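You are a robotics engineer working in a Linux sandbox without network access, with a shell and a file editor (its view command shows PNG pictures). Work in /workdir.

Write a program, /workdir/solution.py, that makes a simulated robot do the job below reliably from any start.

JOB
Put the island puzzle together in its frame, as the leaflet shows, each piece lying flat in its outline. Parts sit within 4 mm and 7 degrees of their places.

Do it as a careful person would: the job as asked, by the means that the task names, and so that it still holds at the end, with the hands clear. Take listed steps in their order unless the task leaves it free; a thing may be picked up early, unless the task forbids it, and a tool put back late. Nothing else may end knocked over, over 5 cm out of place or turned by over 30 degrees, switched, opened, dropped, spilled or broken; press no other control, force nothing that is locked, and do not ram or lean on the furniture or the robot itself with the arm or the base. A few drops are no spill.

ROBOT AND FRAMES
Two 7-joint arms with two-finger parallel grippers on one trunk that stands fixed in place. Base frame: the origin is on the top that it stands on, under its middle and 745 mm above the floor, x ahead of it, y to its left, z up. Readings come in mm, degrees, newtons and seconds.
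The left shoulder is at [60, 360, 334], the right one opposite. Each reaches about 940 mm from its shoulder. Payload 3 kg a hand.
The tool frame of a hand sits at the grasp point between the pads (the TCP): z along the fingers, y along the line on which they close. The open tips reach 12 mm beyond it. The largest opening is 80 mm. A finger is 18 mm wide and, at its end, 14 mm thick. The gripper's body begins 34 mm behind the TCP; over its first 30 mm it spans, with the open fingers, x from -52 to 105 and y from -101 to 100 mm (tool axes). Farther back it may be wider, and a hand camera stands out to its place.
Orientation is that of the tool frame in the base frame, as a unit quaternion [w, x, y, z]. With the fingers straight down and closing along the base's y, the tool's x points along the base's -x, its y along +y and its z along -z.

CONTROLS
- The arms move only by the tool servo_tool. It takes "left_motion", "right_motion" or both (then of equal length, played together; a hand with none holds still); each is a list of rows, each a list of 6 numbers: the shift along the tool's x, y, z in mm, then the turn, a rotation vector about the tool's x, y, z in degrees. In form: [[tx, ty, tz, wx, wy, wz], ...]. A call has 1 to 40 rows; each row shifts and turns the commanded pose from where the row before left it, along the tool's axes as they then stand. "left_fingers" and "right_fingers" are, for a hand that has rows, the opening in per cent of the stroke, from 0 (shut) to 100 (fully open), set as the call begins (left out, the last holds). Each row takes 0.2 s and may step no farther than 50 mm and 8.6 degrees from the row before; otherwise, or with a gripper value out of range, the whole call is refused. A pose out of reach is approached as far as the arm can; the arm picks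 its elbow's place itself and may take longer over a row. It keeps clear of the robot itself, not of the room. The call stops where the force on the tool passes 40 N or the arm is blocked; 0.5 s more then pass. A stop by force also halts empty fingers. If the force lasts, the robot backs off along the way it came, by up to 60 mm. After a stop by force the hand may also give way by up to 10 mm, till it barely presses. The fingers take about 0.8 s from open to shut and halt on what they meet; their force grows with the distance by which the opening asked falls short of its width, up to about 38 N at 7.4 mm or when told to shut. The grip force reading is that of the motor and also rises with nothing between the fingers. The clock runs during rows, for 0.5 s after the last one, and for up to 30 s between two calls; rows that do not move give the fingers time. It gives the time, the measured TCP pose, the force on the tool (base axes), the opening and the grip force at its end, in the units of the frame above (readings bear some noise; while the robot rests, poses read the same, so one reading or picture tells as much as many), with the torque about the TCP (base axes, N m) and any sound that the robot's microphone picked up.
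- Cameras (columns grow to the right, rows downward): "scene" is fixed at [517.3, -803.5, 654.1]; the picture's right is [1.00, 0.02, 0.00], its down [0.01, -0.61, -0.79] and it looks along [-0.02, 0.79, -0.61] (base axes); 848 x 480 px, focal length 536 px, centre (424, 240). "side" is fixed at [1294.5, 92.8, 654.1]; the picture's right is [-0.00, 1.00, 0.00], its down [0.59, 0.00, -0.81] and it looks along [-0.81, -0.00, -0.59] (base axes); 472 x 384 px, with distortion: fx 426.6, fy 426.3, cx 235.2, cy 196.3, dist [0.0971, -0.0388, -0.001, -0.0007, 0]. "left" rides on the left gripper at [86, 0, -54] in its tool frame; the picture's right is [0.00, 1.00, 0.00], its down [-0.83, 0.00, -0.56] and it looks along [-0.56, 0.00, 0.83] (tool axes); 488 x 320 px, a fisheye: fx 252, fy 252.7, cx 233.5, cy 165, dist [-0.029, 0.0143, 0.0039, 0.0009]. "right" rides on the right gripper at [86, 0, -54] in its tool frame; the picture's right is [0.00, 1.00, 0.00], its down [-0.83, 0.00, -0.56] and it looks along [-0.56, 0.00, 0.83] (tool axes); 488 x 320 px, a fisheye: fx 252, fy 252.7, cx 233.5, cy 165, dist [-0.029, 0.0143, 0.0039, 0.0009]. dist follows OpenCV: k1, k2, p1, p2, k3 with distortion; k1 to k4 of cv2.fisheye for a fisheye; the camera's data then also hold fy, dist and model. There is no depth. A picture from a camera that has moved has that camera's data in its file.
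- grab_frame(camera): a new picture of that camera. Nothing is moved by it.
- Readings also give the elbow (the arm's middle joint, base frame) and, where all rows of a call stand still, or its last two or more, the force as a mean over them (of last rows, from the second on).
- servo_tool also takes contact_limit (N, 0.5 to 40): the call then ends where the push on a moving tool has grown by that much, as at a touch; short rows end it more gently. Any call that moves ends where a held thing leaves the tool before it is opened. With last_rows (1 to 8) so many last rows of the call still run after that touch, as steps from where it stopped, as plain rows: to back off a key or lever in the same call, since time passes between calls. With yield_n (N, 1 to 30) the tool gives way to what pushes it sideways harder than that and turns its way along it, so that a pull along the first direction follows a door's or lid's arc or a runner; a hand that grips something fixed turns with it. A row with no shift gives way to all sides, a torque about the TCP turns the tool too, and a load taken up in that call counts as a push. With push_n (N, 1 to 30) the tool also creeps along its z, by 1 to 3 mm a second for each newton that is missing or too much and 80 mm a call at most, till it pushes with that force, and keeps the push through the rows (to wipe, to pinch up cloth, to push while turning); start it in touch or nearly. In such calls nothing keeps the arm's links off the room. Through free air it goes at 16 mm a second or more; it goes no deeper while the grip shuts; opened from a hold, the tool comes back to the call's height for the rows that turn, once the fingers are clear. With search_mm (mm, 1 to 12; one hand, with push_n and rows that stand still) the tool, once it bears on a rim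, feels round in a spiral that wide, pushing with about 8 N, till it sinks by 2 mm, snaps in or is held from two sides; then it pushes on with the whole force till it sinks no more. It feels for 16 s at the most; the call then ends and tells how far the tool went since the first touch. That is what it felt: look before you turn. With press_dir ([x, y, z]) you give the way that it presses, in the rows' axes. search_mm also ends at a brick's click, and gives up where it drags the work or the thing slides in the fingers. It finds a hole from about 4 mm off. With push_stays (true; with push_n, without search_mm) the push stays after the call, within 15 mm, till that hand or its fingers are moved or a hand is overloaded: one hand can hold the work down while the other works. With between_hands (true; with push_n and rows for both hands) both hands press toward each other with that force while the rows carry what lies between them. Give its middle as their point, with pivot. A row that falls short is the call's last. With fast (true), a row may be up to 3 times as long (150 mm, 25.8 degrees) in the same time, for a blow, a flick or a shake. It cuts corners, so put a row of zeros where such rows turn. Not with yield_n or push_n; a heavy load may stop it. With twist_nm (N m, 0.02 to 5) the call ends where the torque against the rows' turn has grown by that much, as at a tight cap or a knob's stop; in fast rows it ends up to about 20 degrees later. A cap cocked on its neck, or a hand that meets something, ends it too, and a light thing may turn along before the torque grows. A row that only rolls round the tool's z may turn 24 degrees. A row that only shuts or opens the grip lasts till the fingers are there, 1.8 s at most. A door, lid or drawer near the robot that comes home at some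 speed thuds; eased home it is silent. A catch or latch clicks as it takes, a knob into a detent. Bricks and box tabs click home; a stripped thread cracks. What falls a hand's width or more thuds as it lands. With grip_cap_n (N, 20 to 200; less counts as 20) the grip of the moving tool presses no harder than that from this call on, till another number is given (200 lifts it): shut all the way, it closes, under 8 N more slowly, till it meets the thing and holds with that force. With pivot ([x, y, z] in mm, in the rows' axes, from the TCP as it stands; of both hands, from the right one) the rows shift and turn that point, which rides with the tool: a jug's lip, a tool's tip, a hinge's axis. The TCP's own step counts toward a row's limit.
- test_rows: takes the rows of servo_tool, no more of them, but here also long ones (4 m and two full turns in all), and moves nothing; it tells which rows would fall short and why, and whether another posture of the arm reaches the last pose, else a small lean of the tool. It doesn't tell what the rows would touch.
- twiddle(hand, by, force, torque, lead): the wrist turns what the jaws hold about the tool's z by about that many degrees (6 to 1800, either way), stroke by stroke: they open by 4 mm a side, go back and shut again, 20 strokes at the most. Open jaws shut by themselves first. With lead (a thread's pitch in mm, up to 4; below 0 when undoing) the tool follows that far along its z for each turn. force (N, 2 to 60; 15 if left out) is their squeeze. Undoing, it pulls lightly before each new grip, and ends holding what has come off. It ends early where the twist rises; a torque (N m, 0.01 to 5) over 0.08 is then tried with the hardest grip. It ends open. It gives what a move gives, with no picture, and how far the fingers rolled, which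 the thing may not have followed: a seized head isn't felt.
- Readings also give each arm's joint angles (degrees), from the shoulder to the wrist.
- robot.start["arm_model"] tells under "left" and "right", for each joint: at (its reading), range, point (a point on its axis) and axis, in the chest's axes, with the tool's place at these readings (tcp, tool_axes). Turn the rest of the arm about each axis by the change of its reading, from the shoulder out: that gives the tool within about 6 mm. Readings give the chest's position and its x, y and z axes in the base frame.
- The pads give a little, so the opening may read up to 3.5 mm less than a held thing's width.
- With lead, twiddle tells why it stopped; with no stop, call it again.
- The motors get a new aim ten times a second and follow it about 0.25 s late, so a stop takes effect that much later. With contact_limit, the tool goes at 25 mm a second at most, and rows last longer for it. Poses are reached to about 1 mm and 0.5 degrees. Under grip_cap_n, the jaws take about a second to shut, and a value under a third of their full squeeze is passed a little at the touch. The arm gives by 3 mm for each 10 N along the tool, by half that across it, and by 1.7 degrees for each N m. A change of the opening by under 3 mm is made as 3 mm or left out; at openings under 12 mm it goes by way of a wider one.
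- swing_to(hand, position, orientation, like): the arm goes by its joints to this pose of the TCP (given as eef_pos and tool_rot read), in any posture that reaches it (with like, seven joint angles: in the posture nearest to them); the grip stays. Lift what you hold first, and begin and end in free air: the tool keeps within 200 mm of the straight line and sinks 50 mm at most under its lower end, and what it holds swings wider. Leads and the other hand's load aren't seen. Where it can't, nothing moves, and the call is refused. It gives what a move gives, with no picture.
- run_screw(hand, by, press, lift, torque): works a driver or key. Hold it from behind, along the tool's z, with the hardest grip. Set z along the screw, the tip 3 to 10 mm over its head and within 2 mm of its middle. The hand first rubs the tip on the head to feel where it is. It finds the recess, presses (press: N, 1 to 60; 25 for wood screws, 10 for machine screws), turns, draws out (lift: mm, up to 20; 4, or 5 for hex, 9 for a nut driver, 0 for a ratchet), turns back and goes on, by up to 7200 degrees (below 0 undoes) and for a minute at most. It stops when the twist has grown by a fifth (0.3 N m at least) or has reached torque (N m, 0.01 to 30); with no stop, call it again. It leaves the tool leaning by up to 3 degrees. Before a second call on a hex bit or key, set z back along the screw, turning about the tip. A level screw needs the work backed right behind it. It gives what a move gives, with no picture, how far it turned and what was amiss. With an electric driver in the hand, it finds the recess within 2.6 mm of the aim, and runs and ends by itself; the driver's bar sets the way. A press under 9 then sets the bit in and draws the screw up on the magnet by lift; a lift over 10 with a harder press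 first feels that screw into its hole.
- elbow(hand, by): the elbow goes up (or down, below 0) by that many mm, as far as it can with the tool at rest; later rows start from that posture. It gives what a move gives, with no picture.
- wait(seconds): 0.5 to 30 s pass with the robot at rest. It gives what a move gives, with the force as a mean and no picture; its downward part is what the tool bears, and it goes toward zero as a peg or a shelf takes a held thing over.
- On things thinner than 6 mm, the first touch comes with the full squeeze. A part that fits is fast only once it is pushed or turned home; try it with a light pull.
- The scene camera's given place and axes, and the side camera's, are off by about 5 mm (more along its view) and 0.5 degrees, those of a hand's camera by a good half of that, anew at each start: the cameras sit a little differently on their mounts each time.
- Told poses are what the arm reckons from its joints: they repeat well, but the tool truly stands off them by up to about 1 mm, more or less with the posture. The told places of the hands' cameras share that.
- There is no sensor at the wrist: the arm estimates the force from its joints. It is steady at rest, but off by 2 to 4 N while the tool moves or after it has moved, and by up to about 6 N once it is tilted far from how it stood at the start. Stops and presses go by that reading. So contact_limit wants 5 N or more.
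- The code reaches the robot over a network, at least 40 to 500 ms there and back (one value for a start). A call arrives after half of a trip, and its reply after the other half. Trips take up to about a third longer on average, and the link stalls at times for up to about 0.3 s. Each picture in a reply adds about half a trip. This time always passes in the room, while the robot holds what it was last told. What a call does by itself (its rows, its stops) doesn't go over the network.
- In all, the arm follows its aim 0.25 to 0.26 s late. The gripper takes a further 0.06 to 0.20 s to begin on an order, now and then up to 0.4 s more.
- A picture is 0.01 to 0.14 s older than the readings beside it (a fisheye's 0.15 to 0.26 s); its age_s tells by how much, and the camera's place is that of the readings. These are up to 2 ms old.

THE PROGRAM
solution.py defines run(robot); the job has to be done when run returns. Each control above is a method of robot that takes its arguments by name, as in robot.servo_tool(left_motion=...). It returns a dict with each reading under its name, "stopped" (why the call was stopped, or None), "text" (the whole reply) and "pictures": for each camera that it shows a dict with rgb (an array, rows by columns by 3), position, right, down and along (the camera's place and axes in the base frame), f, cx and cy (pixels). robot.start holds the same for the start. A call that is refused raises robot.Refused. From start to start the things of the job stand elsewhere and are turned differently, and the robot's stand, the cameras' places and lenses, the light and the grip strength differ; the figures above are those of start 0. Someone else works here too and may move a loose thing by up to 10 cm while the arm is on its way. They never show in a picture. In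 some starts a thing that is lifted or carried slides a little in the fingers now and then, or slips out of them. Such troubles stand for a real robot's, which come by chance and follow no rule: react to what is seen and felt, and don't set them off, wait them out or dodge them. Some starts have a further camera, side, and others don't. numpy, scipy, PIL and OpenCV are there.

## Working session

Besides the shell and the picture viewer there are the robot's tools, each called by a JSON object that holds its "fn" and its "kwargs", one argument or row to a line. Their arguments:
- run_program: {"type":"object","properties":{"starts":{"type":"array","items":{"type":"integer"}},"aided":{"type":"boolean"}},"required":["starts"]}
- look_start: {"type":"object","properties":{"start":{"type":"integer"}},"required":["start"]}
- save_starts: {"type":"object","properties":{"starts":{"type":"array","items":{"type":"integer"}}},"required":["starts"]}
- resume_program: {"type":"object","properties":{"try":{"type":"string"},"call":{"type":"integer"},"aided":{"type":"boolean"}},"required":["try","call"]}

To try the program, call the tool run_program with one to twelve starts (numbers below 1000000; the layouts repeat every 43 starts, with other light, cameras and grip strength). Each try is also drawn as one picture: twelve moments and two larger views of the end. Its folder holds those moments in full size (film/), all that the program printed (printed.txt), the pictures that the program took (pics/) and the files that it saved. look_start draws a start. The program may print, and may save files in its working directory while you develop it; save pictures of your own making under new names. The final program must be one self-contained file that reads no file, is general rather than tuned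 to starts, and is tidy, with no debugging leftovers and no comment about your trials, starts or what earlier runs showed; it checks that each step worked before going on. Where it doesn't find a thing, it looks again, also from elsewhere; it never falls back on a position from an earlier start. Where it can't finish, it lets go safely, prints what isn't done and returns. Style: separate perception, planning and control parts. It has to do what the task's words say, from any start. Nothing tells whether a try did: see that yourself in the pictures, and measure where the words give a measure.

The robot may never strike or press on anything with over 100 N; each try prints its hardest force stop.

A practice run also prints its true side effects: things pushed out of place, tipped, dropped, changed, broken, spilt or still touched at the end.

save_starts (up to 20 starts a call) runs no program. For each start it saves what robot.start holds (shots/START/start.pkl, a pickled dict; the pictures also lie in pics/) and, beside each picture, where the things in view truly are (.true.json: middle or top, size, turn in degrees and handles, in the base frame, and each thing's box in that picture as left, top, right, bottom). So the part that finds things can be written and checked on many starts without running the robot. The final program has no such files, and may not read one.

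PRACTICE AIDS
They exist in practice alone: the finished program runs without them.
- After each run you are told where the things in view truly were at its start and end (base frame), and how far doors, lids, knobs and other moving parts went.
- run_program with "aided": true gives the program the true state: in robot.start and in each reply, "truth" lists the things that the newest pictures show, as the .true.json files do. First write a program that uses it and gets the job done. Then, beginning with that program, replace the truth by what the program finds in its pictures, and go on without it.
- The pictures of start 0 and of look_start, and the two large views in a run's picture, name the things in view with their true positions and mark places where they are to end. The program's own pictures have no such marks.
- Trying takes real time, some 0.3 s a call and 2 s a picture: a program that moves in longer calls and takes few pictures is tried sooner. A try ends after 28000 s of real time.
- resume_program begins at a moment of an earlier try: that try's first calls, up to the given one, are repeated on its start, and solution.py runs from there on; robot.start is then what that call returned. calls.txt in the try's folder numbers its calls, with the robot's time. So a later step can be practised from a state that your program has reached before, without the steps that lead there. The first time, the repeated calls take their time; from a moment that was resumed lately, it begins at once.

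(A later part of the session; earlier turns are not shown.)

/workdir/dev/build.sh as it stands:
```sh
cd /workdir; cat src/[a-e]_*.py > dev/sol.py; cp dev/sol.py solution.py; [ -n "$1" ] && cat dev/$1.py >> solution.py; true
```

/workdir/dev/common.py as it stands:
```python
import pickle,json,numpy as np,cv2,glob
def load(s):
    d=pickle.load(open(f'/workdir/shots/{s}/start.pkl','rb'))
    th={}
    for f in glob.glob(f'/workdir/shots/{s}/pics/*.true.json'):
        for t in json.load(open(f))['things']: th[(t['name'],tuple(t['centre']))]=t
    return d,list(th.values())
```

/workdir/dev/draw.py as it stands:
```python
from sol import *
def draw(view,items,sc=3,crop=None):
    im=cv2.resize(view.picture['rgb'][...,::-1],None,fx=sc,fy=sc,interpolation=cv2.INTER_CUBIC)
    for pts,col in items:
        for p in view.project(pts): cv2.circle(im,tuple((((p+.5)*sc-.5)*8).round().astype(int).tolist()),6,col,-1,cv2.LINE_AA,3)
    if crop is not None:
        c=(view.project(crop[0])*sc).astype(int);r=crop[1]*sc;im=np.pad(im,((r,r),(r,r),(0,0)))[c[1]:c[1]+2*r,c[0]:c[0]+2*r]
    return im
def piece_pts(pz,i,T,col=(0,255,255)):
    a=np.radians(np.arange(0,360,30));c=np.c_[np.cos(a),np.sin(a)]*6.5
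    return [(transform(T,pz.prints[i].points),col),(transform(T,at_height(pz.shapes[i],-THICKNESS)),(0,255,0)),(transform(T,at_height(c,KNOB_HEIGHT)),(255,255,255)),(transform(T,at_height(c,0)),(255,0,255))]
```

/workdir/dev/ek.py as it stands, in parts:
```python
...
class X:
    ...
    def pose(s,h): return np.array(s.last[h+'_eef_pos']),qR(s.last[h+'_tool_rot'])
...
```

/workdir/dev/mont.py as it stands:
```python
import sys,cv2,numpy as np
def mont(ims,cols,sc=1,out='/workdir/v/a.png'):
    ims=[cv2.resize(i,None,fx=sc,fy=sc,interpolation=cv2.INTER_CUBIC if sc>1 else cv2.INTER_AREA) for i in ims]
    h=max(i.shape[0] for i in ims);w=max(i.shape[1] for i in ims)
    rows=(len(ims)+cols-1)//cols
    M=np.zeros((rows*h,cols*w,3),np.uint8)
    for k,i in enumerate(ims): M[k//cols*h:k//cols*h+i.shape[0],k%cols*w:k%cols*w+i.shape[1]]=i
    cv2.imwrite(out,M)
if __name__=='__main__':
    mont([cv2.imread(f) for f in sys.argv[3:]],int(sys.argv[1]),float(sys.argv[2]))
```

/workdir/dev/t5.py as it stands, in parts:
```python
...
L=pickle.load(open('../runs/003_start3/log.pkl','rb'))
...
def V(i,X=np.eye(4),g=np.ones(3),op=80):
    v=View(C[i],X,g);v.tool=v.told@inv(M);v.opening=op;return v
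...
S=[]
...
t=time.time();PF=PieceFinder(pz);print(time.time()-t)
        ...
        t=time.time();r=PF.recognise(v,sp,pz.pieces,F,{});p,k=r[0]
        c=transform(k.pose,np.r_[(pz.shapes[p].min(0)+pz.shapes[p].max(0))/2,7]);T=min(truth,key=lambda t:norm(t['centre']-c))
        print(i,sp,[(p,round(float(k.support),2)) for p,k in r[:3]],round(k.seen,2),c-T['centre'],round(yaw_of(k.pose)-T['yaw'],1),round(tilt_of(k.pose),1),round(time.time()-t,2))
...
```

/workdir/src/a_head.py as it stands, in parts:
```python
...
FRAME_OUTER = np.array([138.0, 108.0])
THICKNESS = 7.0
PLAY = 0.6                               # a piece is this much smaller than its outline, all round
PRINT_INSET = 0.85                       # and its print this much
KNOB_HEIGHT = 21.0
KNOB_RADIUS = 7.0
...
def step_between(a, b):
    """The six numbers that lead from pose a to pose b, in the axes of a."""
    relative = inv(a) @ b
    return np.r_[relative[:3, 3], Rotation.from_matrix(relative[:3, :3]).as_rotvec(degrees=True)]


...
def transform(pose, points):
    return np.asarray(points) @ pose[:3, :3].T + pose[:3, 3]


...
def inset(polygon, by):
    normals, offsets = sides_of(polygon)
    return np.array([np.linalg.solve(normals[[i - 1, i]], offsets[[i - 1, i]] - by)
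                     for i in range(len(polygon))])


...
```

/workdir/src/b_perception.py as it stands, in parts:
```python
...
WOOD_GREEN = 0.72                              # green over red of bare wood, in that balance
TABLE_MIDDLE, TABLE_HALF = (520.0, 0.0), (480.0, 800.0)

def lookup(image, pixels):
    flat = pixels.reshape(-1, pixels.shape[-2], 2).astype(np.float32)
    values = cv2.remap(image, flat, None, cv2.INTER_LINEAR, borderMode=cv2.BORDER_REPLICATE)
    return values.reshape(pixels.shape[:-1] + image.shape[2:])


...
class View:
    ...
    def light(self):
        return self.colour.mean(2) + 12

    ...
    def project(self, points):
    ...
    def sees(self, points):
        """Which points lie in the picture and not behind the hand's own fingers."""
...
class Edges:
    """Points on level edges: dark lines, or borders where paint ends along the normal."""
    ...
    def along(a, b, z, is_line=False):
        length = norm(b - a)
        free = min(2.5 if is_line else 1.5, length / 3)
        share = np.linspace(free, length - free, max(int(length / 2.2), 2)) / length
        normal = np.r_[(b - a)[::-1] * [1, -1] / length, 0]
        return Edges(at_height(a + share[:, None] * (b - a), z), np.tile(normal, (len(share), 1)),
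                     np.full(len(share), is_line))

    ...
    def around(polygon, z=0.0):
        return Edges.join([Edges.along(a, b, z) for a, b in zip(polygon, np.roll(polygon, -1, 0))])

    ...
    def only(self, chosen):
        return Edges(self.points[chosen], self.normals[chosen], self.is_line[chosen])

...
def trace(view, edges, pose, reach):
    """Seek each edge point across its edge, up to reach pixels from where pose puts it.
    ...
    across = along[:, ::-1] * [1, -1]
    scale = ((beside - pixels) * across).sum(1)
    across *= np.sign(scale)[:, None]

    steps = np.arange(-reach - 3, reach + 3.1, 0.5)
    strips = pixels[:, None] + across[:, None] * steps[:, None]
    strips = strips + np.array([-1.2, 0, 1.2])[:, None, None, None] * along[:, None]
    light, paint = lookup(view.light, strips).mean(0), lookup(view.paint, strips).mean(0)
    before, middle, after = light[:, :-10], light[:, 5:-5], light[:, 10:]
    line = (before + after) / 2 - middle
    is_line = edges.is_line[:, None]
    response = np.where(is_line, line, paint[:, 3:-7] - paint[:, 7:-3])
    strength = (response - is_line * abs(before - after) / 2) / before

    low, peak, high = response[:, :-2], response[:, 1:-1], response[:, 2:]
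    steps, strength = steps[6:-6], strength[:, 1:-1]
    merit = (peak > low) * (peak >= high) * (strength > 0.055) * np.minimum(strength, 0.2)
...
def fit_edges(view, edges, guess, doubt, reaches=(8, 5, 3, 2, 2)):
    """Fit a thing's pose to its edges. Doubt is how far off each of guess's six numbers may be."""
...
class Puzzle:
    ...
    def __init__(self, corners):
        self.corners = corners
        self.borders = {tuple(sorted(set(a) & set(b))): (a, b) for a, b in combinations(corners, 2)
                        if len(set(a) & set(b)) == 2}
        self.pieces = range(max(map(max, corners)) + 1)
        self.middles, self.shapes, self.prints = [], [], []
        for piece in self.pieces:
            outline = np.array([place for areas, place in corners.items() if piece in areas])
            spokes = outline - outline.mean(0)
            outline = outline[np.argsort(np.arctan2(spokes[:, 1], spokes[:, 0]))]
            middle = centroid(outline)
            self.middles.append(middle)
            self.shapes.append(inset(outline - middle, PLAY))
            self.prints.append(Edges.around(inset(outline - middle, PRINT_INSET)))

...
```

View /workdir/v/a.png

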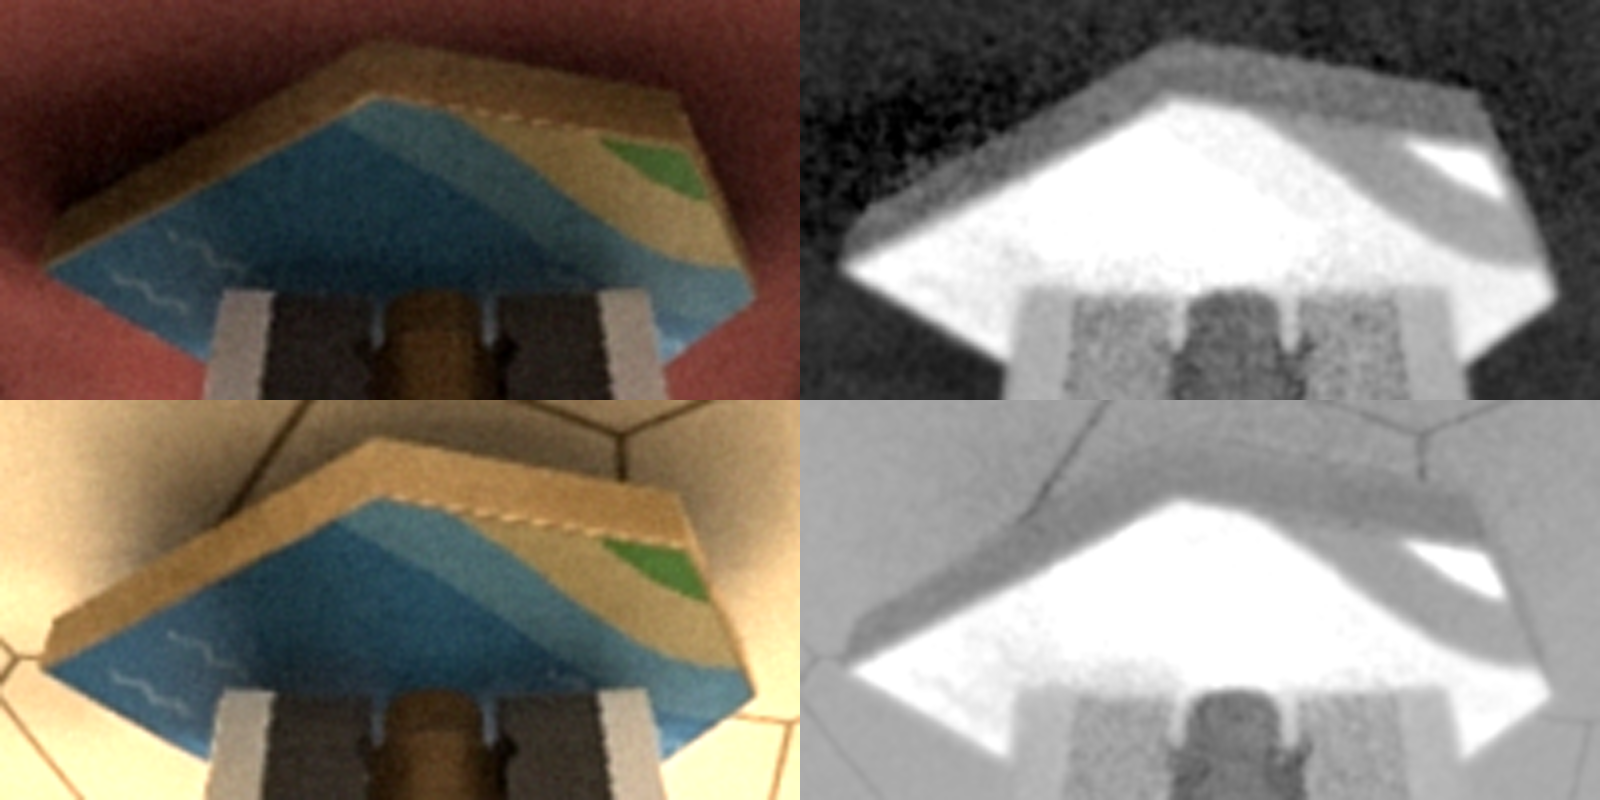

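```bash
cd /workdir && export OMP_NUM_THREADS=1 OPENBLAS_NUM_THREADS=1 && python - <<'E'
p='src/a_head.py';s=open(p).read()
s=s.replace("THICKNESS = 7.0","THICKNESS = 8.0").replace("PRINT_INSET = 0.85                       # and its print this much\n","").replace("KNOB_HEIGHT = 21.0","KNOB_HEIGHT = 20.0").replace("PLAY = 0.6 ","PLAY = 0.5 ")
open(p,'w').write(s)
p='src/b_perception.py';s=open(p).read()
s=s.replace("Edges.around(inset(outline - middle, PRINT_INSET))","Edges.around(self.shapes[-1])")
open(p,'w').write(s)
E
sh dev/build.sh; cd dev; sed -i 's|max(0))/2,7\]|max(0))/2,6]|' t5.py; cat >> t5.py <<'E'
print([t for t in L[0][2]['truth'] if 'frame' in t['name']]);print(held[1][:3,3])
for i in (10,11,14):
  for rs in ((8,5,3,2,2),(12,10,8,6,4,3,2,2)):
    v=V(i,X,g,12.6);k=fit_edges(v,pz.prints[held[0]],v.tool@held[1],(3,3,3,3,3,5),rs);print(step_between(v.tool@held[1],k.pose),(inv(v.tool)@k.pose)[:3,3],k.support,k.seen)
  e=pz.prints[held[0]];e=e.only(v.sees(transform(k.pose,e.points)));print(trace(v,e,k.pose,6)[2].round(1))
E
python t5.py
```

```text
[538. -18.  14.] 90.0
[1.   1.   0.97]
[539.73 -17.56  18.95] 0.9589799600088111 0.7914798206278026
13
1 [-0. -0.  0.  0. -0.  0.] 0.9766321375300276 0.88998899889989
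2 [ 0.2   0.23 -0.1   0.02  0.15  0.09] 0.980273746428066 0.8151815181518152
3 [ 0.07  0.11 -0.5   0.44 -0.02 -0.01] 0.9729617002452875 0.7623762376237624
4 [-0.09 -0.2   0.29  0.18 -0.03 -0.04] 0.9564362294183067 0.6204620462046204
5 [-1.07  2.69  0.08  0.02  0.16  0.06] 0.9700210966128024 0.5797579757975797
6 [ 0.02 -0.36  0.18 -0.01 -0.19  0.06] 0.9428141076975867 0.6193619361936193
[-2.43 -0.4   4.82 -0.26 -0.1  -0.07] [540.06 -20.25  14.  ] 89.96152930790316 0.2460016551497984
0.2042738917582625
[(43.5, 70.0), (56.5, 75.9), (60.6, 61.0), (60.6, 70.4), (63.7, 66.1), (65.9, 70.8), (66.5, 73.8), (66.7, 57.6), (67.8, 58.7), (68.8, 51.8), (69.0, 61.0), (70.7, 69.9), (70.8, 71.9)]
0.698087215423584
1 [ 443.5 -216.5] [(7, 0.98), (4, 0.76), (10, 0.58)] 1.0 [0.44 0.18 0.25] 0.4 0.4 0.09
1 [467.5 176.5] [(2, 0.97), (11, 0.69), (11, 0.67)] 1.0 [ 0.5   0.77 -0.98] 0.2 0.2 0.09
1 [ 509.5 -294.5] [(4, 0.99), (5, 0.96), (12, 0.86)] 0.57 [0.   0.54 0.67] 0.2 0.2 0.08
1 [554.5 173.5] [(10, 0.99), (0, 0.86), (9, 0.69)] 1.0 [ 0.72 -0.49  0.45] 0.1 0.3 0.09
1 [ 563.5 -222.5] [(8, 0.95), (1, 0.74), (0, 0.64)] 1.0 [0.54 0.58 0.5 ] -0.1 0.4 0.09
1 [626.5 254.5] [(0, 0.99), (10, 0.91), (2, 0.8)] 0.81 [-0.45 -4.29  3.25] 0.4 0.3 0.09
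1 [ 629.5 -300.5] [(3, 0.97), (9, 0.64), (1, 0.62)] 0.73 [-0.65  0.53  0.78] 1.4 1.2 0.08
7 [ 509.5 -297.5] [(4, 0.98), (11, 0.7), (7, 0.69)] 1.0 [ 0.03 -1.08 -0.79] -0.2 0.5 0.09
7 [ 560.5 -228.5] [(8, 0.97), (3, 0.63), (0, 0.62)] 1.0 [ 1.17  0.24 -0.96] -0.9 0.7 0.09
7 [ 617.5 -303.5] [(3, 0.98), (8, 0.67), (10, 0.65)] 0.85 [ 0.63 -1.75 -0.98] 0.0 0.3 0.08
7 [ 653.5 -435.5] [(5, 0.94), (12, 0.68), (3, 0.62)] 1.0 [ 1.22 -3.64 -1.53] -1.2 0.6 0.09
7 [ 662.5 -222.5] [(1, 0.94), (10, 0.76), (0, 0.72)] 1.0 [ 0.72 -0.73 -0.32] -0.4 0.3 0.09
8 [ 509.5 -297.5] [(4, 0.98), (7, 0.66), (6, 0.59)] 1.0 [ 0.25 -0.94 -0.46] 0.0 0.2 0.09
8 [ 557.5 -228.5] [(8, 0.9), (3, 0.64), (0, 0.62)] 1.0 [ 1.26  0.59 -0.6 ] -0.7 0.4 0.09
8 [ 656.5 -432.5] [(5, 0.9), (8, 0.87), (1, 0.82)] 0.78 [ 1.54 -2.81 -0.86] -1.3 0.6 0.08
8 [ 662.5 -222.5] [(1, 0.9), (10, 0.74), (0, 0.73)] 1.0 [-1.4  -0.    0.86] 0.1 0.8 0.09
[ 1.73  1.29 -0.08  0.68  0.27  0.22] [-4.52 -0.11 16.82] 0.7201844772266589 0.6435643564356436
[ 2.1   0.86 -0.36  0.62  0.33  0.14] [-5.08 -0.15 17.1 ] 0.5392769296233383 0.6534653465346535
[ 3.39 -0.12 -2.34  0.98  0.47  0.14] [-6.68  0.07 19.09] 0.5947797913586144 0.6435643564356436
[{'name': 'puzzle frame', 'centre': [540.0, -20.0, 15.0], 'size': [276.0, 216.0, 12.0], 'yaw': 90.0, 'tilt': 0, 'foot_top_z': [9.0, 21.0]}]
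[-4.23 -2.25 16.72]
[ 1.73  1.29 -0.08  0.68  0.27  0.22] [-4.52 -0.11 16.82] 0.7201844772266589 0.6435643564356436
[ 1.75  1.26 -0.09  0.67  0.16  0.32] [-4.55 -0.12 16.83] 0.7266248356043948 0.6534653465346535
[-0.1 -0.  -0.3 -0.1 -0.1  0.1  0.2  0.2  nan  nan  nan  nan  nan  5.1  3.2 -0.  -0.   0.  -0.  -0.3 -0.   0.1  0.2 -0.3  0.7  0.4  0.3 -0.1  0.1 -0.1 -0.6 -0.  -0.1
  0.2  1.1  0.9  1.   2.   1.4 -5.2 -1.7 -0.1 -0.1 -0.1 -1.1  0.2 -0.4 -0.2 -0.5  0.2  0.3 -0.1  0.  -0.2  0.1  0.1 -0.  -0.1  0.3 -0.2 -0.2 -0.1  0.2  0.3  0.9]
[ 2.1   0.86 -0.36  0.62  0.33  0.14] [-5.08 -0.15 17.1 ] 0.5392769296233383 0.6534653465346535
[ 2.14  0.83 -0.39  0.57  0.33  0.1 ] [-5.13 -0.14 17.13] 0.5341115524466277 0.6534653465346535
[ nan  nan  nan  nan -1.  -0.1  0.   0.1  nan  nan  nan  nan  nan  nan  nan  1.8  0.  -0.2  0.1  0.   0.3  0.3 -0.1 -0.5  3.   3.4  3.2  3.2  3.1  2.8  0.1 -0.6 -0.1
  0.   0.6  1.   nan  nan  nan  nan -4.4 -1.6  0.1 -0.  -0.   0.7  0.1 -0.1 -0.3 -0.3 -0.5 -0.4 -1.3  0.3  0.4  0.3 -0.3  0.7 -0.1 -0.7 -0.3  0.2  0.3  0.2 -0.  -2. ]
[ 3.39 -0.12 -2.34  0.98  0.47  0.14] [-6.68  0.07 19.09] 0.5947797913586144 0.6435643564356436
[ 3.39 -0.1  -2.36  0.89  0.49  0.11] [-6.67  0.09 19.11] 0.6029380982311173 0.6435643564356436
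[ nan -0.1 -0.1 -0.  -0.1 -0.1  0.1  nan  nan  nan  nan  nan  nan  nan  nan  nan -0.3 -0.4  0.2  0.  -0.2 -0.2 -0.4 -0.2  nan  nan  nan  nan  0.5  0.5  0.4  0.1 -0.7
 -0.4 -0.   0.7  nan  nan  nan  nan -4.6 -1.5 -0.2 -0.2 -0.2  0.4  0.5 -0.  -0.   1.3 -0.  -0.3 -0.1 -0.6 -0.1  0.5  0.6  0.1  0.   0.1 -0.   0.  -0.3  0.1 -0.3 -0.2]
```

```bash
cd /workdir && export OMP_NUM_THREADS=1 OPENBLAS_NUM_THREADS=1 && python - <<'E'
p='src/b_perception.py';s=open(p).read()
s=s.replace("""    before, middle, after = light[:, :-10]""","""    ground = (paint / light)[:, abs(steps - 3.5) < 1.1].mean(1, keepdims=True)
    paint -= np.clip(ground, 0, FLOOR_PAINT) * light
    before, middle, after = light[:, :-10]""")
s=s.replace("""TABLE_MIDDLE,""","""FLOOR_PAINT = 0.16                             # the floor's paint over its light
TABLE_MIDDLE,""",1)
open(p,'w').write(s)
E
sh dev/build.sh; cd dev; python t5.py | tail -32
```

```text
1 [467.5 176.5] [(2, 0.98), (11, 0.69), (11, 0.67)] 1.0 [ 0.52  0.69 -0.9 ] 0.2 0.2 0.09
1 [ 509.5 -294.5] [(4, 0.99), (5, 0.96), (12, 0.87)] 0.57 [0.01 0.56 0.68] 0.2 0.2 0.08
1 [554.5 173.5] [(10, 0.99), (0, 0.86), (9, 0.68)] 1.0 [ 0.72 -0.46  0.43] 0.1 0.3 0.09
1 [ 563.5 -222.5] [(8, 0.96), (1, 0.67), (0, 0.67)] 1.0 [0.53 0.63 0.55] -0.1 0.4 0.09
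1 [626.5 254.5] [(0, 0.98), (10, 0.91), (2, 0.8)] 0.81 [-0.43 -4.2   3.2 ] 0.5 0.3 0.09
1 [ 629.5 -300.5] [(3, 0.97), (6, 0.63), (1, 0.63)] 0.73 [-0.66  0.57  0.79] 1.4 1.3 0.08
7 [ 509.5 -297.5] [(4, 0.98), (11, 0.69), (7, 0.68)] 1.0 [ 0.03 -1.08 -0.78] -0.1 0.4 0.09
7 [ 560.5 -228.5] [(8, 0.97), (3, 0.63), (0, 0.63)] 1.0 [ 1.18  0.23 -0.96] -0.8 0.6 0.09
7 [ 617.5 -303.5] [(3, 0.98), (8, 0.67), (10, 0.65)] 0.85 [ 0.63 -1.74 -0.97] 0.0 0.3 0.08
7 [ 653.5 -435.5] [(5, 0.94), (12, 0.68), (3, 0.62)] 1.0 [ 1.24 -3.65 -1.55] -1.2 0.6 0.09
7 [ 662.5 -222.5] [(1, 0.94), (10, 0.76), (0, 0.71)] 1.0 [ 0.71 -0.72 -0.31] -0.4 0.3 0.09
8 [ 509.5 -297.5] [(4, 0.98), (7, 0.65), (6, 0.59)] 1.0 [ 0.26 -0.96 -0.48] 0.0 0.2 0.09
8 [ 557.5 -228.5] [(8, 0.9), (3, 0.64), (0, 0.62)] 1.0 [ 1.25  0.59 -0.59] -0.7 0.4 0.09
8 [ 656.5 -432.5] [(5, 0.92), (8, 0.87), (1, 0.81)] 0.78 [ 1.55 -2.82 -0.87] -1.3 0.5 0.08
8 [ 662.5 -222.5] [(1, 0.89), (10, 0.73), (0, 0.73)] 1.0 [-1.39  0.01  0.86] 0.1 0.8 0.09
[ 1.74  1.26 -0.09  0.65  0.23  0.22] [-4.54 -0.12 16.83] 0.7189743727212221 0.6435643564356436
[ 2.21  0.77 -0.48  0.48  0.24  0.11] [-5.22 -0.13 17.22] 0.55572966049482 0.6534653465346535
[ 2.82  0.29 -1.39  0.62  0.3   0.02] [-5.99 -0.04 18.13] 0.6497594648665168 0.6534653465346535
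[{'name': 'puzzle frame', 'centre': [540.0, -20.0, 15.0], 'size': [276.0, 216.0, 12.0], 'yaw': 90.0, 'tilt': 0, 'foot_top_z': [9.0, 21.0]}]
[-4.22 -2.24 16.72]
[ 1.74  1.26 -0.09  0.65  0.23  0.22] [-4.54 -0.12 16.83] 0.7189743727212221 0.6435643564356436
[ 1.74  1.27 -0.09  0.67  0.23  0.23] [-4.53 -0.12 16.83] 0.7351939470305928 0.6435643564356436
[-0.1  0.1 -0.2 -0.  -0.1  0.1  0.3  0.2  nan  nan  nan  nan  nan  5.2  3.4  1.1 -0.  -0.   0.   0.  -0.3 -0.   0.1  0.2 -0.2  0.6  0.2  0.2 -0.2  0.1 -0.2 -0.7 -0.2
 -0.   0.2  1.1  0.9  1.   2.   1.4 -0.1 -1.7 -0.1 -0.1 -0.1 -0.9  0.3 -0.3  0.  -0.4  0.3  0.4 -0.1  0.  -0.2  0.1  0.1 -0.  -0.1  0.2 -0.2 -0.2 -0.2  0.1  0.2  0.8]
[ 2.21  0.77 -0.48  0.48  0.24  0.11] [-5.22 -0.13 17.22] 0.55572966049482 0.6534653465346535
[ 2.22  0.75 -0.48  0.46  0.21  0.13] [-5.24 -0.13 17.22] 0.5560300943059389 0.6534653465346535
[ nan  nan  nan  nan -0.7 -0.1  0.1  0.1  nan  nan  nan  nan  6.1  nan  nan  1.7  0.1 -0.2  0.1 -0.   0.1  0.2 -0.1 -0.5  3.1  3.5  3.2  3.3  3.3  2.7  0.1 -0.6 -0.1
 -0.1  0.6  0.7  nan  nan  nan  nan -4.5 -1.7  0.  -0.1 -0.   0.5  0.1 -0.1 -0.1 -0.3 -0.5 -0.4 -1.   0.2  0.5  0.2 -0.3  0.7  0.  -0.8 -0.3  0.2  0.4  0.2  0.  -1.2]
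[ 2.82  0.29 -1.39  0.62  0.3   0.02] [-5.99 -0.04 18.13] 0.6497594648665168 0.6534653465346535
[ 2.83  0.28 -1.41  0.62  0.33  0.01] [-6.   -0.03 18.15] 0.6510972852313205 0.6534653465346535
[ 1.1  0.  -0.3 -0.  -0.4 -0.1  0.1  0.2  nan  nan  nan  nan  nan  nan  nan  nan -0.1  0.   0.   0.  -0.1  0.  -0.2 -0.2  nan  nan  nan  nan  0.6  0.3  0.2 -0.  -0.6
 -0.2  0.1  0.7  nan  nan  nan  nan -4.6 -1.4 -0.1 -0.1  0.   0.4  0.4 -0.1  0.3  0.9 -0.1 -0.2 -0.1 -0.4 -0.1  0.5  0.4  0.  -0.  -0.2  0.  -0.1 -0.3  0.  -0.2  0.1]
```

View /workdir/v/a.png

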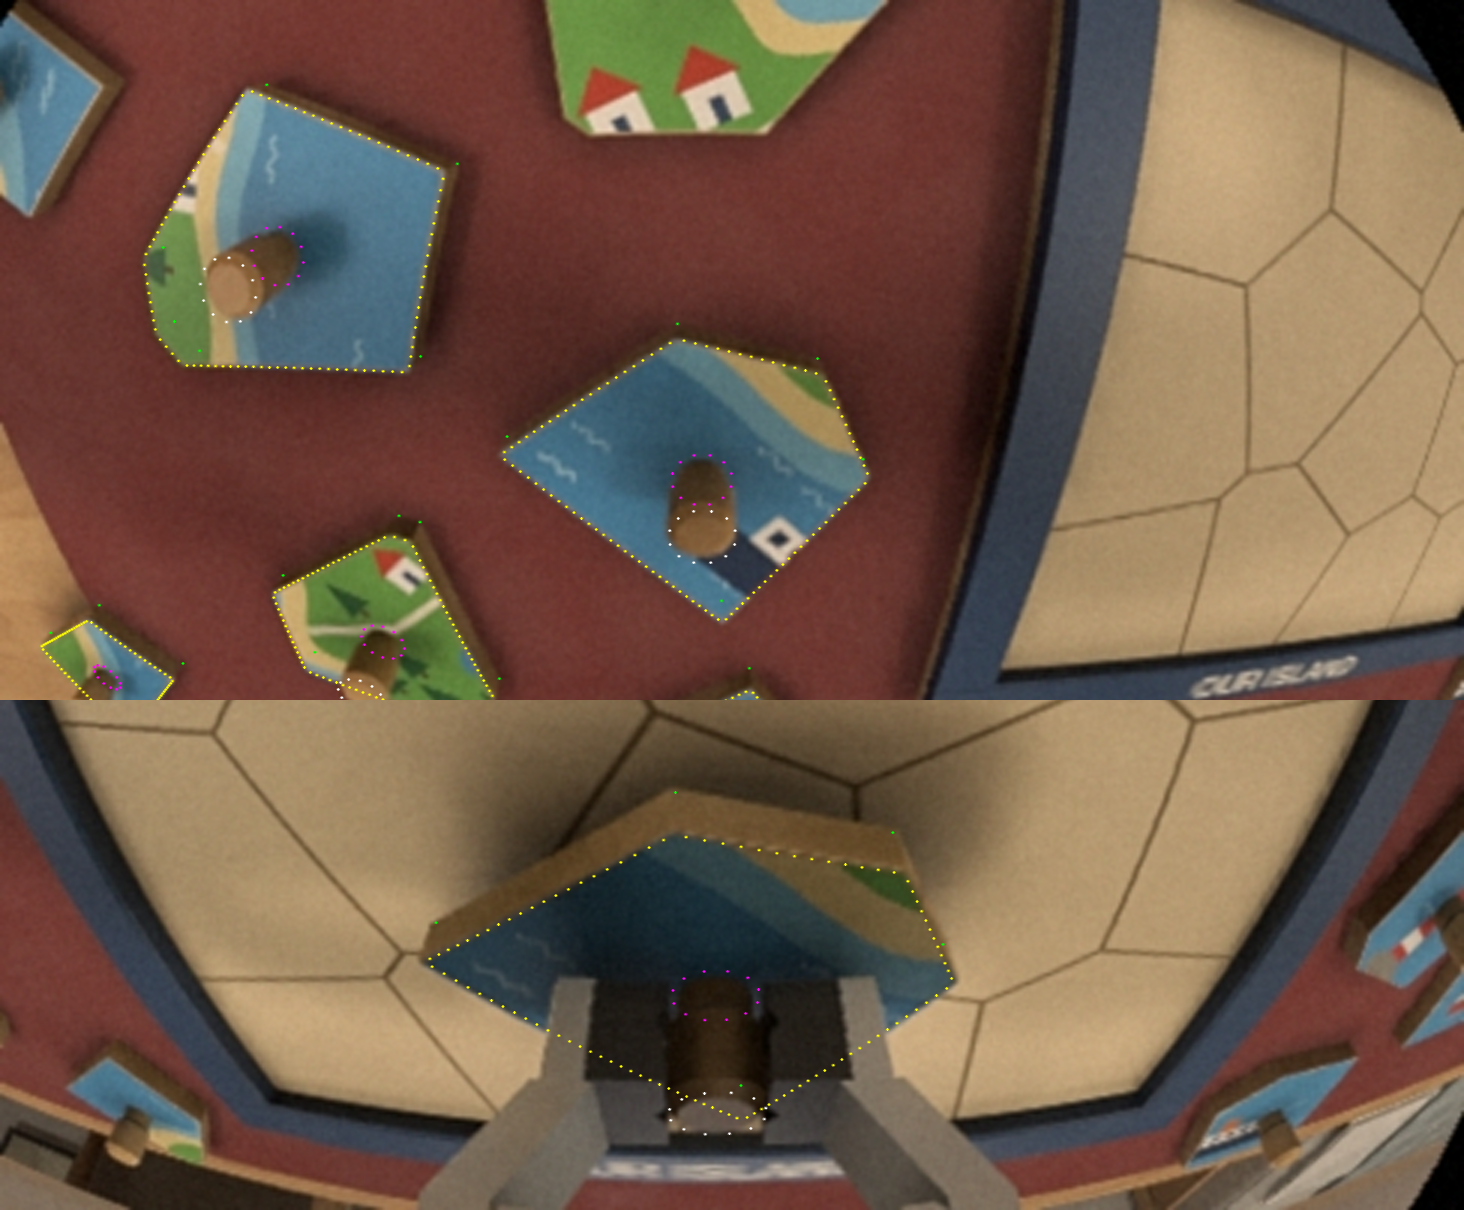

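```bash
cd /workdir/dev && export OMP_NUM_THREADS=1 OPENBLAS_NUM_THREADS=1 && cat > t6.py <<'E'
import io,contextlib
with contextlib.redirect_stdout(io.StringIO()): exec(open('t5.py').read())
v=V(10,X,g,12.6);k=fit_edges(v,pz.prints[held[0]],v.tool@held[1],(3,3,3,3,3,5));G=inv(v.pose)@k.pose
sh=pz.shapes[held[0]]
np.set_printoptions(precision=0,linewidth=200)
for j,(a,b) in enumerate(zip(sh,np.roll(sh,-1,0))):
  print('edge',j)
  for i in (10,11,14):
    v=V(i,X,g,12.6);P=v.pose@G
    e=Edges.along(a,b,0.);pts=transform(P,e.points);px=v.project(pts);ok=v.sees(pts)&((px[:,0]<178)|(px[:,0]>300)|(px[:,1]<236));e=e.only(ok)
    if len(e.points)<3: continue
    pixels,across,_,sc=trace(v,e,P,3)
    st=np.arange(-4,4.1,1);S=lookup(v.picture['rgb'].astype(np.float32),pixels[:,None]+across[:,None]*st[:,None]).mean(0)
    print(i,len(pixels),round(sc.mean(),1),S[:,0],S[:,1],S[:,2])
E
python t6.py
```

```text
edge 0
10 8 1.2 [32. 32. 34. 42. 59. 75. 82. 83. 84.] [43. 43. 42. 41. 43. 44. 43. 42. 41.] [49. 49. 47. 45. 44. 41. 37. 35. 35.]
11 8 1.2 [34. 32. 31. 40. 61. 80. 86. 88. 90.] [44. 43. 42. 48. 66. 81. 85. 89. 94.] [49. 48. 46. 48. 58. 64. 60. 56. 53.]
14 8 1.2 [ 45.  45.  46.  64. 116. 161. 174. 175. 176.] [ 61.  60.  58.  68. 107. 142. 149. 148. 148.] [ 68.  68.  63.  65.  92. 114. 114. 110. 109.]
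edge 1
10 4 1.3 [54. 54. 57. 63. 69. 73. 76. 77. 77.] [68. 69. 68. 64. 56. 46. 41. 40. 39.] [72. 72. 70. 66. 56. 43. 35. 34. 34.]
11 4 1.3 [56. 57. 59. 62. 63. 62. 61. 60. 61.] [72. 73. 72. 68. 58. 48. 42. 42. 45.] [75. 77. 76. 71. 59. 45. 39. 39. 44.]
14 4 1.3 [ 64.  64.  67.  88. 142. 180. 195. 196. 192.] [ 84.  84.  82.  92. 131. 158. 166. 166. 162.] [ 90.  89.  84.  85. 111. 126. 127. 124. 119.]
edge 2
10 12 2.4 [69. 70. 72. 72. 67. 61. 54. 45. 40.] [69. 70. 69. 65. 55. 44. 35. 25. 20.] [50. 50. 49. 46. 37. 29. 23. 17. 15.]
11 12 2.4 [73. 74. 76. 79. 84. 88. 84. 71. 62.] [74. 74. 73. 71. 69. 69. 62. 46. 37.] [54. 53. 52. 49. 47. 48. 45. 36. 31.]
14 12 2.4 [ 84.  85.  86.  91. 106. 129. 146. 154. 156.] [ 85.  85.  83.  82.  88. 104. 119. 127. 131.] [61. 59. 57. 53. 57. 70. 83. 92. 96.]
edge 3
10 13 2.1 [52. 52. 53. 58. 64. 66. 60. 55. 54.] [53. 52. 51. 52. 52. 50. 42. 37. 37.] [36. 34. 32. 33. 33. 31. 24. 20. 20.]
11 13 2.1 [57. 58. 59. 64. 78. 94. 97. 95. 94.] [58. 58. 57. 57. 63. 73. 72. 69. 68.] [40. 39. 37. 35. 39. 46. 43. 40. 39.]
14 13 2.1 [ 72.  72.  74.  80.  95. 110. 112. 108. 106.] [75. 74. 73. 72. 79. 88. 85. 80. 78.] [51. 50. 47. 45. 49. 55. 51. 46. 45.]
edge 4
10 21 2.1 [25. 26. 28. 37. 46. 46. 42. 39. 37.] [37. 37. 37. 39. 41. 36. 29. 25. 24.] [42. 42. 39. 37. 33. 24. 16. 12. 12.]
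11 21 2.1 [27. 27. 30. 40. 57. 71. 76. 77. 77.] [41. 39. 39. 41. 50. 56. 57. 57. 57.] [45. 43. 40. 38. 38. 38. 36. 35. 34.]
14 21 2.1 [37. 37. 39. 51. 71. 87. 93. 96. 97.] [53. 52. 50. 53. 62. 69. 71. 71. 72.] [59. 57. 53. 50. 48. 46. 42. 41. 41.]
```

```bash
cd /workdir && ls shots/0/pics shots/4/pics | head -30; python dev/mont.py 2 0.9 shots/0/pics/000_scene.png shots/3/pics/000_scene.png shots/4/pics/000_scene.png shots/8/pics/000_scene.png shots/15/pics/000_scene.png shots/27/pics/000_scene.png; cd dev; python - <<'E'
from common import *
import collections
c=collections.Counter()
for s in range(33):
    d,th=load(s)
    for t in th: c[t['name']]+=1
    F=[t for t in th if 'frame' in t['name']][0];L=[t for t in th if 'leaflet' in t['name']]
    print(s,F['centre'],F['yaw'],L and (L[0]['centre'],L[0]['yaw']),d['left_eef_pos'],d['right_eef_pos'],'side' in d['pictures'])
print(c)
E
```

```text
shots/0/pics:
000_left.json
000_left.png
000_left.true.json
000_right.json
000_right.png
000_right.true.json
000_scene.json
000_scene.png
000_scene.true.json
000_side.json
000_side.png
000_side.true.json

shots/4/pics:
000_left.json
000_left.png
000_left.true.json
000_right.json
000_right.png
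000_right.true.json
000_scene.json
000_scene.png
000_scene.true.json
000_side.json
000_side.png
000_side.true.json
0 [438.0, 28.0, 15.0] 45.0 ([253.0, 243.0, 133.0], 50.0) [496.0, 453.2, 318.0] [634.4, -48.2, 266.4] True
1 [490.0, -170.0, 15.0] 90.0 [] [620.7, 253.5, 274.5] [611.1, -192.4, 347.5] True
2 [509.0, 99.0, 15.0] 45.0 ([383.0, 388.0, 133.0], 33.0) [413.8, 400.0, 354.6] [484.2, 28.1, 346.2] True
3 [540.0, -20.0, 15.0] 90.0 [] [534.5, 407.1, 274.8] [527.4, -51.6, 321.9] True
4 [509.0, 28.0, 15.0] 45.0 ([240.0, 207.0, 133.0], 34.0) [510.1, 360.6, 257.9] [685.5, -132.7, 246.7] True
5 [540.0, -120.0, 15.0] 90.0 [] [505.3, 385.0, 338.0] [591.4, -200.5, 321.6] True
6 [509.0, 28.0, 15.0] 45.0 ([347.0, 278.0, 133.0], 34.0) [500.0, 448.5, 254.6] [599.7, -113.2, 300.8] True
7 [540.0, -20.0, 15.0] 90.0 [] [345.7, 435.0, 298.2] [618.1, 7.7, 325.1] True
8 [509.0, 28.0, 15.0] 45.0 ([337.0, 276.0, 133.0], 42.0) [527.6, 360.7, 314.5] [520.5, -48.6, 247.1] True
9 [540.0, -20.0, 15.0] 90.0 [] [426.9, 419.2, 353.9] [640.7, -14.8, 335.8] True
10 [509.0, 28.0, 15.0] 45.0 ([266.0, 256.0, 133.0], 38.0) [526.3, 348.1, 285.4] [562.5, -99.1, 278.3] True
11 [540.0, -20.0, 15.0] 90.0 [] [504.4, 473.0, 322.5] [600.7, -8.8, 317.9] True
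12 [544.0, 64.0, 15.0] 45.0 ([371.0, 344.0, 133.0], 36.0) [524.7, 405.2, 348.2] [587.5, -102.3, 333.2] True
13 [509.0, 28.0, 15.0] 45.0 [] [491.4, 458.2, 350.6] [677.1, -139.9, 301.4] True
14 [540.0, -120.0, 15.0] 90.0 [] [512.7, 394.4, 304.6] [621.4, -114.9, 333.4] True
15 [540.0, 80.0, 15.0] 90.0 ([220.0, 56.0, 133.0], 73.0) [356.7, 445.9, 295.7] [554.9, 75.6, 313.0] True
16 [474.0, 64.0, 15.0] 45.0 ([204.0, 247.0, 133.0], 41.0) [484.6, 465.2, 267.6] [511.7, -52.8, 324.3] True
17 [540.0, -20.0, 15.0] 90.0 ([229.0, -7.0, 133.0], 97.0) [435.6, 442.7, 354.1] [524.2, 16.4, 258.9] True
18 [540.0, -20.0, 15.0] 90.0 [] [490.4, 459.1, 284.4] [484.7, 26.8, 333.0] True
19 [509.0, 28.0, 15.0] 45.0 ([250.0, 230.0, 133.0], 51.0) [571.1, 378.6, 248.9] [577.1, -35.2, 249.5] True
20 [540.0, -20.0, 15.0] 90.0 ([247.0, 37.0, 133.0], 88.0) [475.0, 501.8, 353.8] [588.5, -25.5, 248.3] True
21 [540.0, -120.0, 15.0] 90.0 [] [489.5, 308.9, 309.3] [641.4, -132.9, 277.9] True
22 [540.0, -120.0, 15.0] 90.0 [] [461.3, 303.6, 295.2] [541.5, -82.2, 339.9] True
23 [540.0, -120.0, 15.0] 90.0 [] [567.8, 342.9, 290.1] [521.2, -153.8, 350.9] True
24 [509.0, 28.0, 15.0] 45.0 ([281.0, 263.0, 133.0], 45.0) [522.9, 371.5, 265.1] [541.5, -95.3, 282.8] True
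25 [540.0, -20.0, 15.0] 90.0 [] [491.5, 457.6, 296.9] [555.3, -35.5, 287.9] True
26 [474.0, 64.0, 15.0] 45.0 ([198.0, 220.0, 133.0], 41.0) [522.9, 421.9, 254.4] [619.8, -58.6, 276.9] True
27 [474.0, -7.0, 15.0] 45.0 ([348.0, 294.0, 133.0], 34.0) [577.1, 373.4, 267.6] [616.5, -84.1, 306.0] True
28 [540.0, -20.0, 15.0] 90.0 [] [431.9, 426.8, 337.3] [653.5, -42.4, 273.2] True
29 [490.0, -170.0, 15.0] 90.0 [] [487.0, 228.1, 287.1] [648.4, -163.8, 266.5] True
30 [509.0, 28.0, 15.0] 45.0 ([246.0, 229.0, 133.0], 39.0) [558.7, 420.6, 283.3] [581.9, -62.2, 244.3] True
31 [540.0, -20.0, 15.0] 90.0 ([274.0, -5.0, 133.0], 94.0) [499.0, 450.7, 273.0] [550.6, -60.4, 247.8] True
32 [438.0, 28.0, 15.0] 45.0 ([255.0, 233.0, 133.0], 43.0) [442.2, 383.7, 346.1] [570.7, 0.6, 283.5] True
Counter({'puzzle piece': 428, 'red work board': 33, 'puzzle frame': 33, 'island puzzle leaflet': 18, 'red t-shirt': 14})
```

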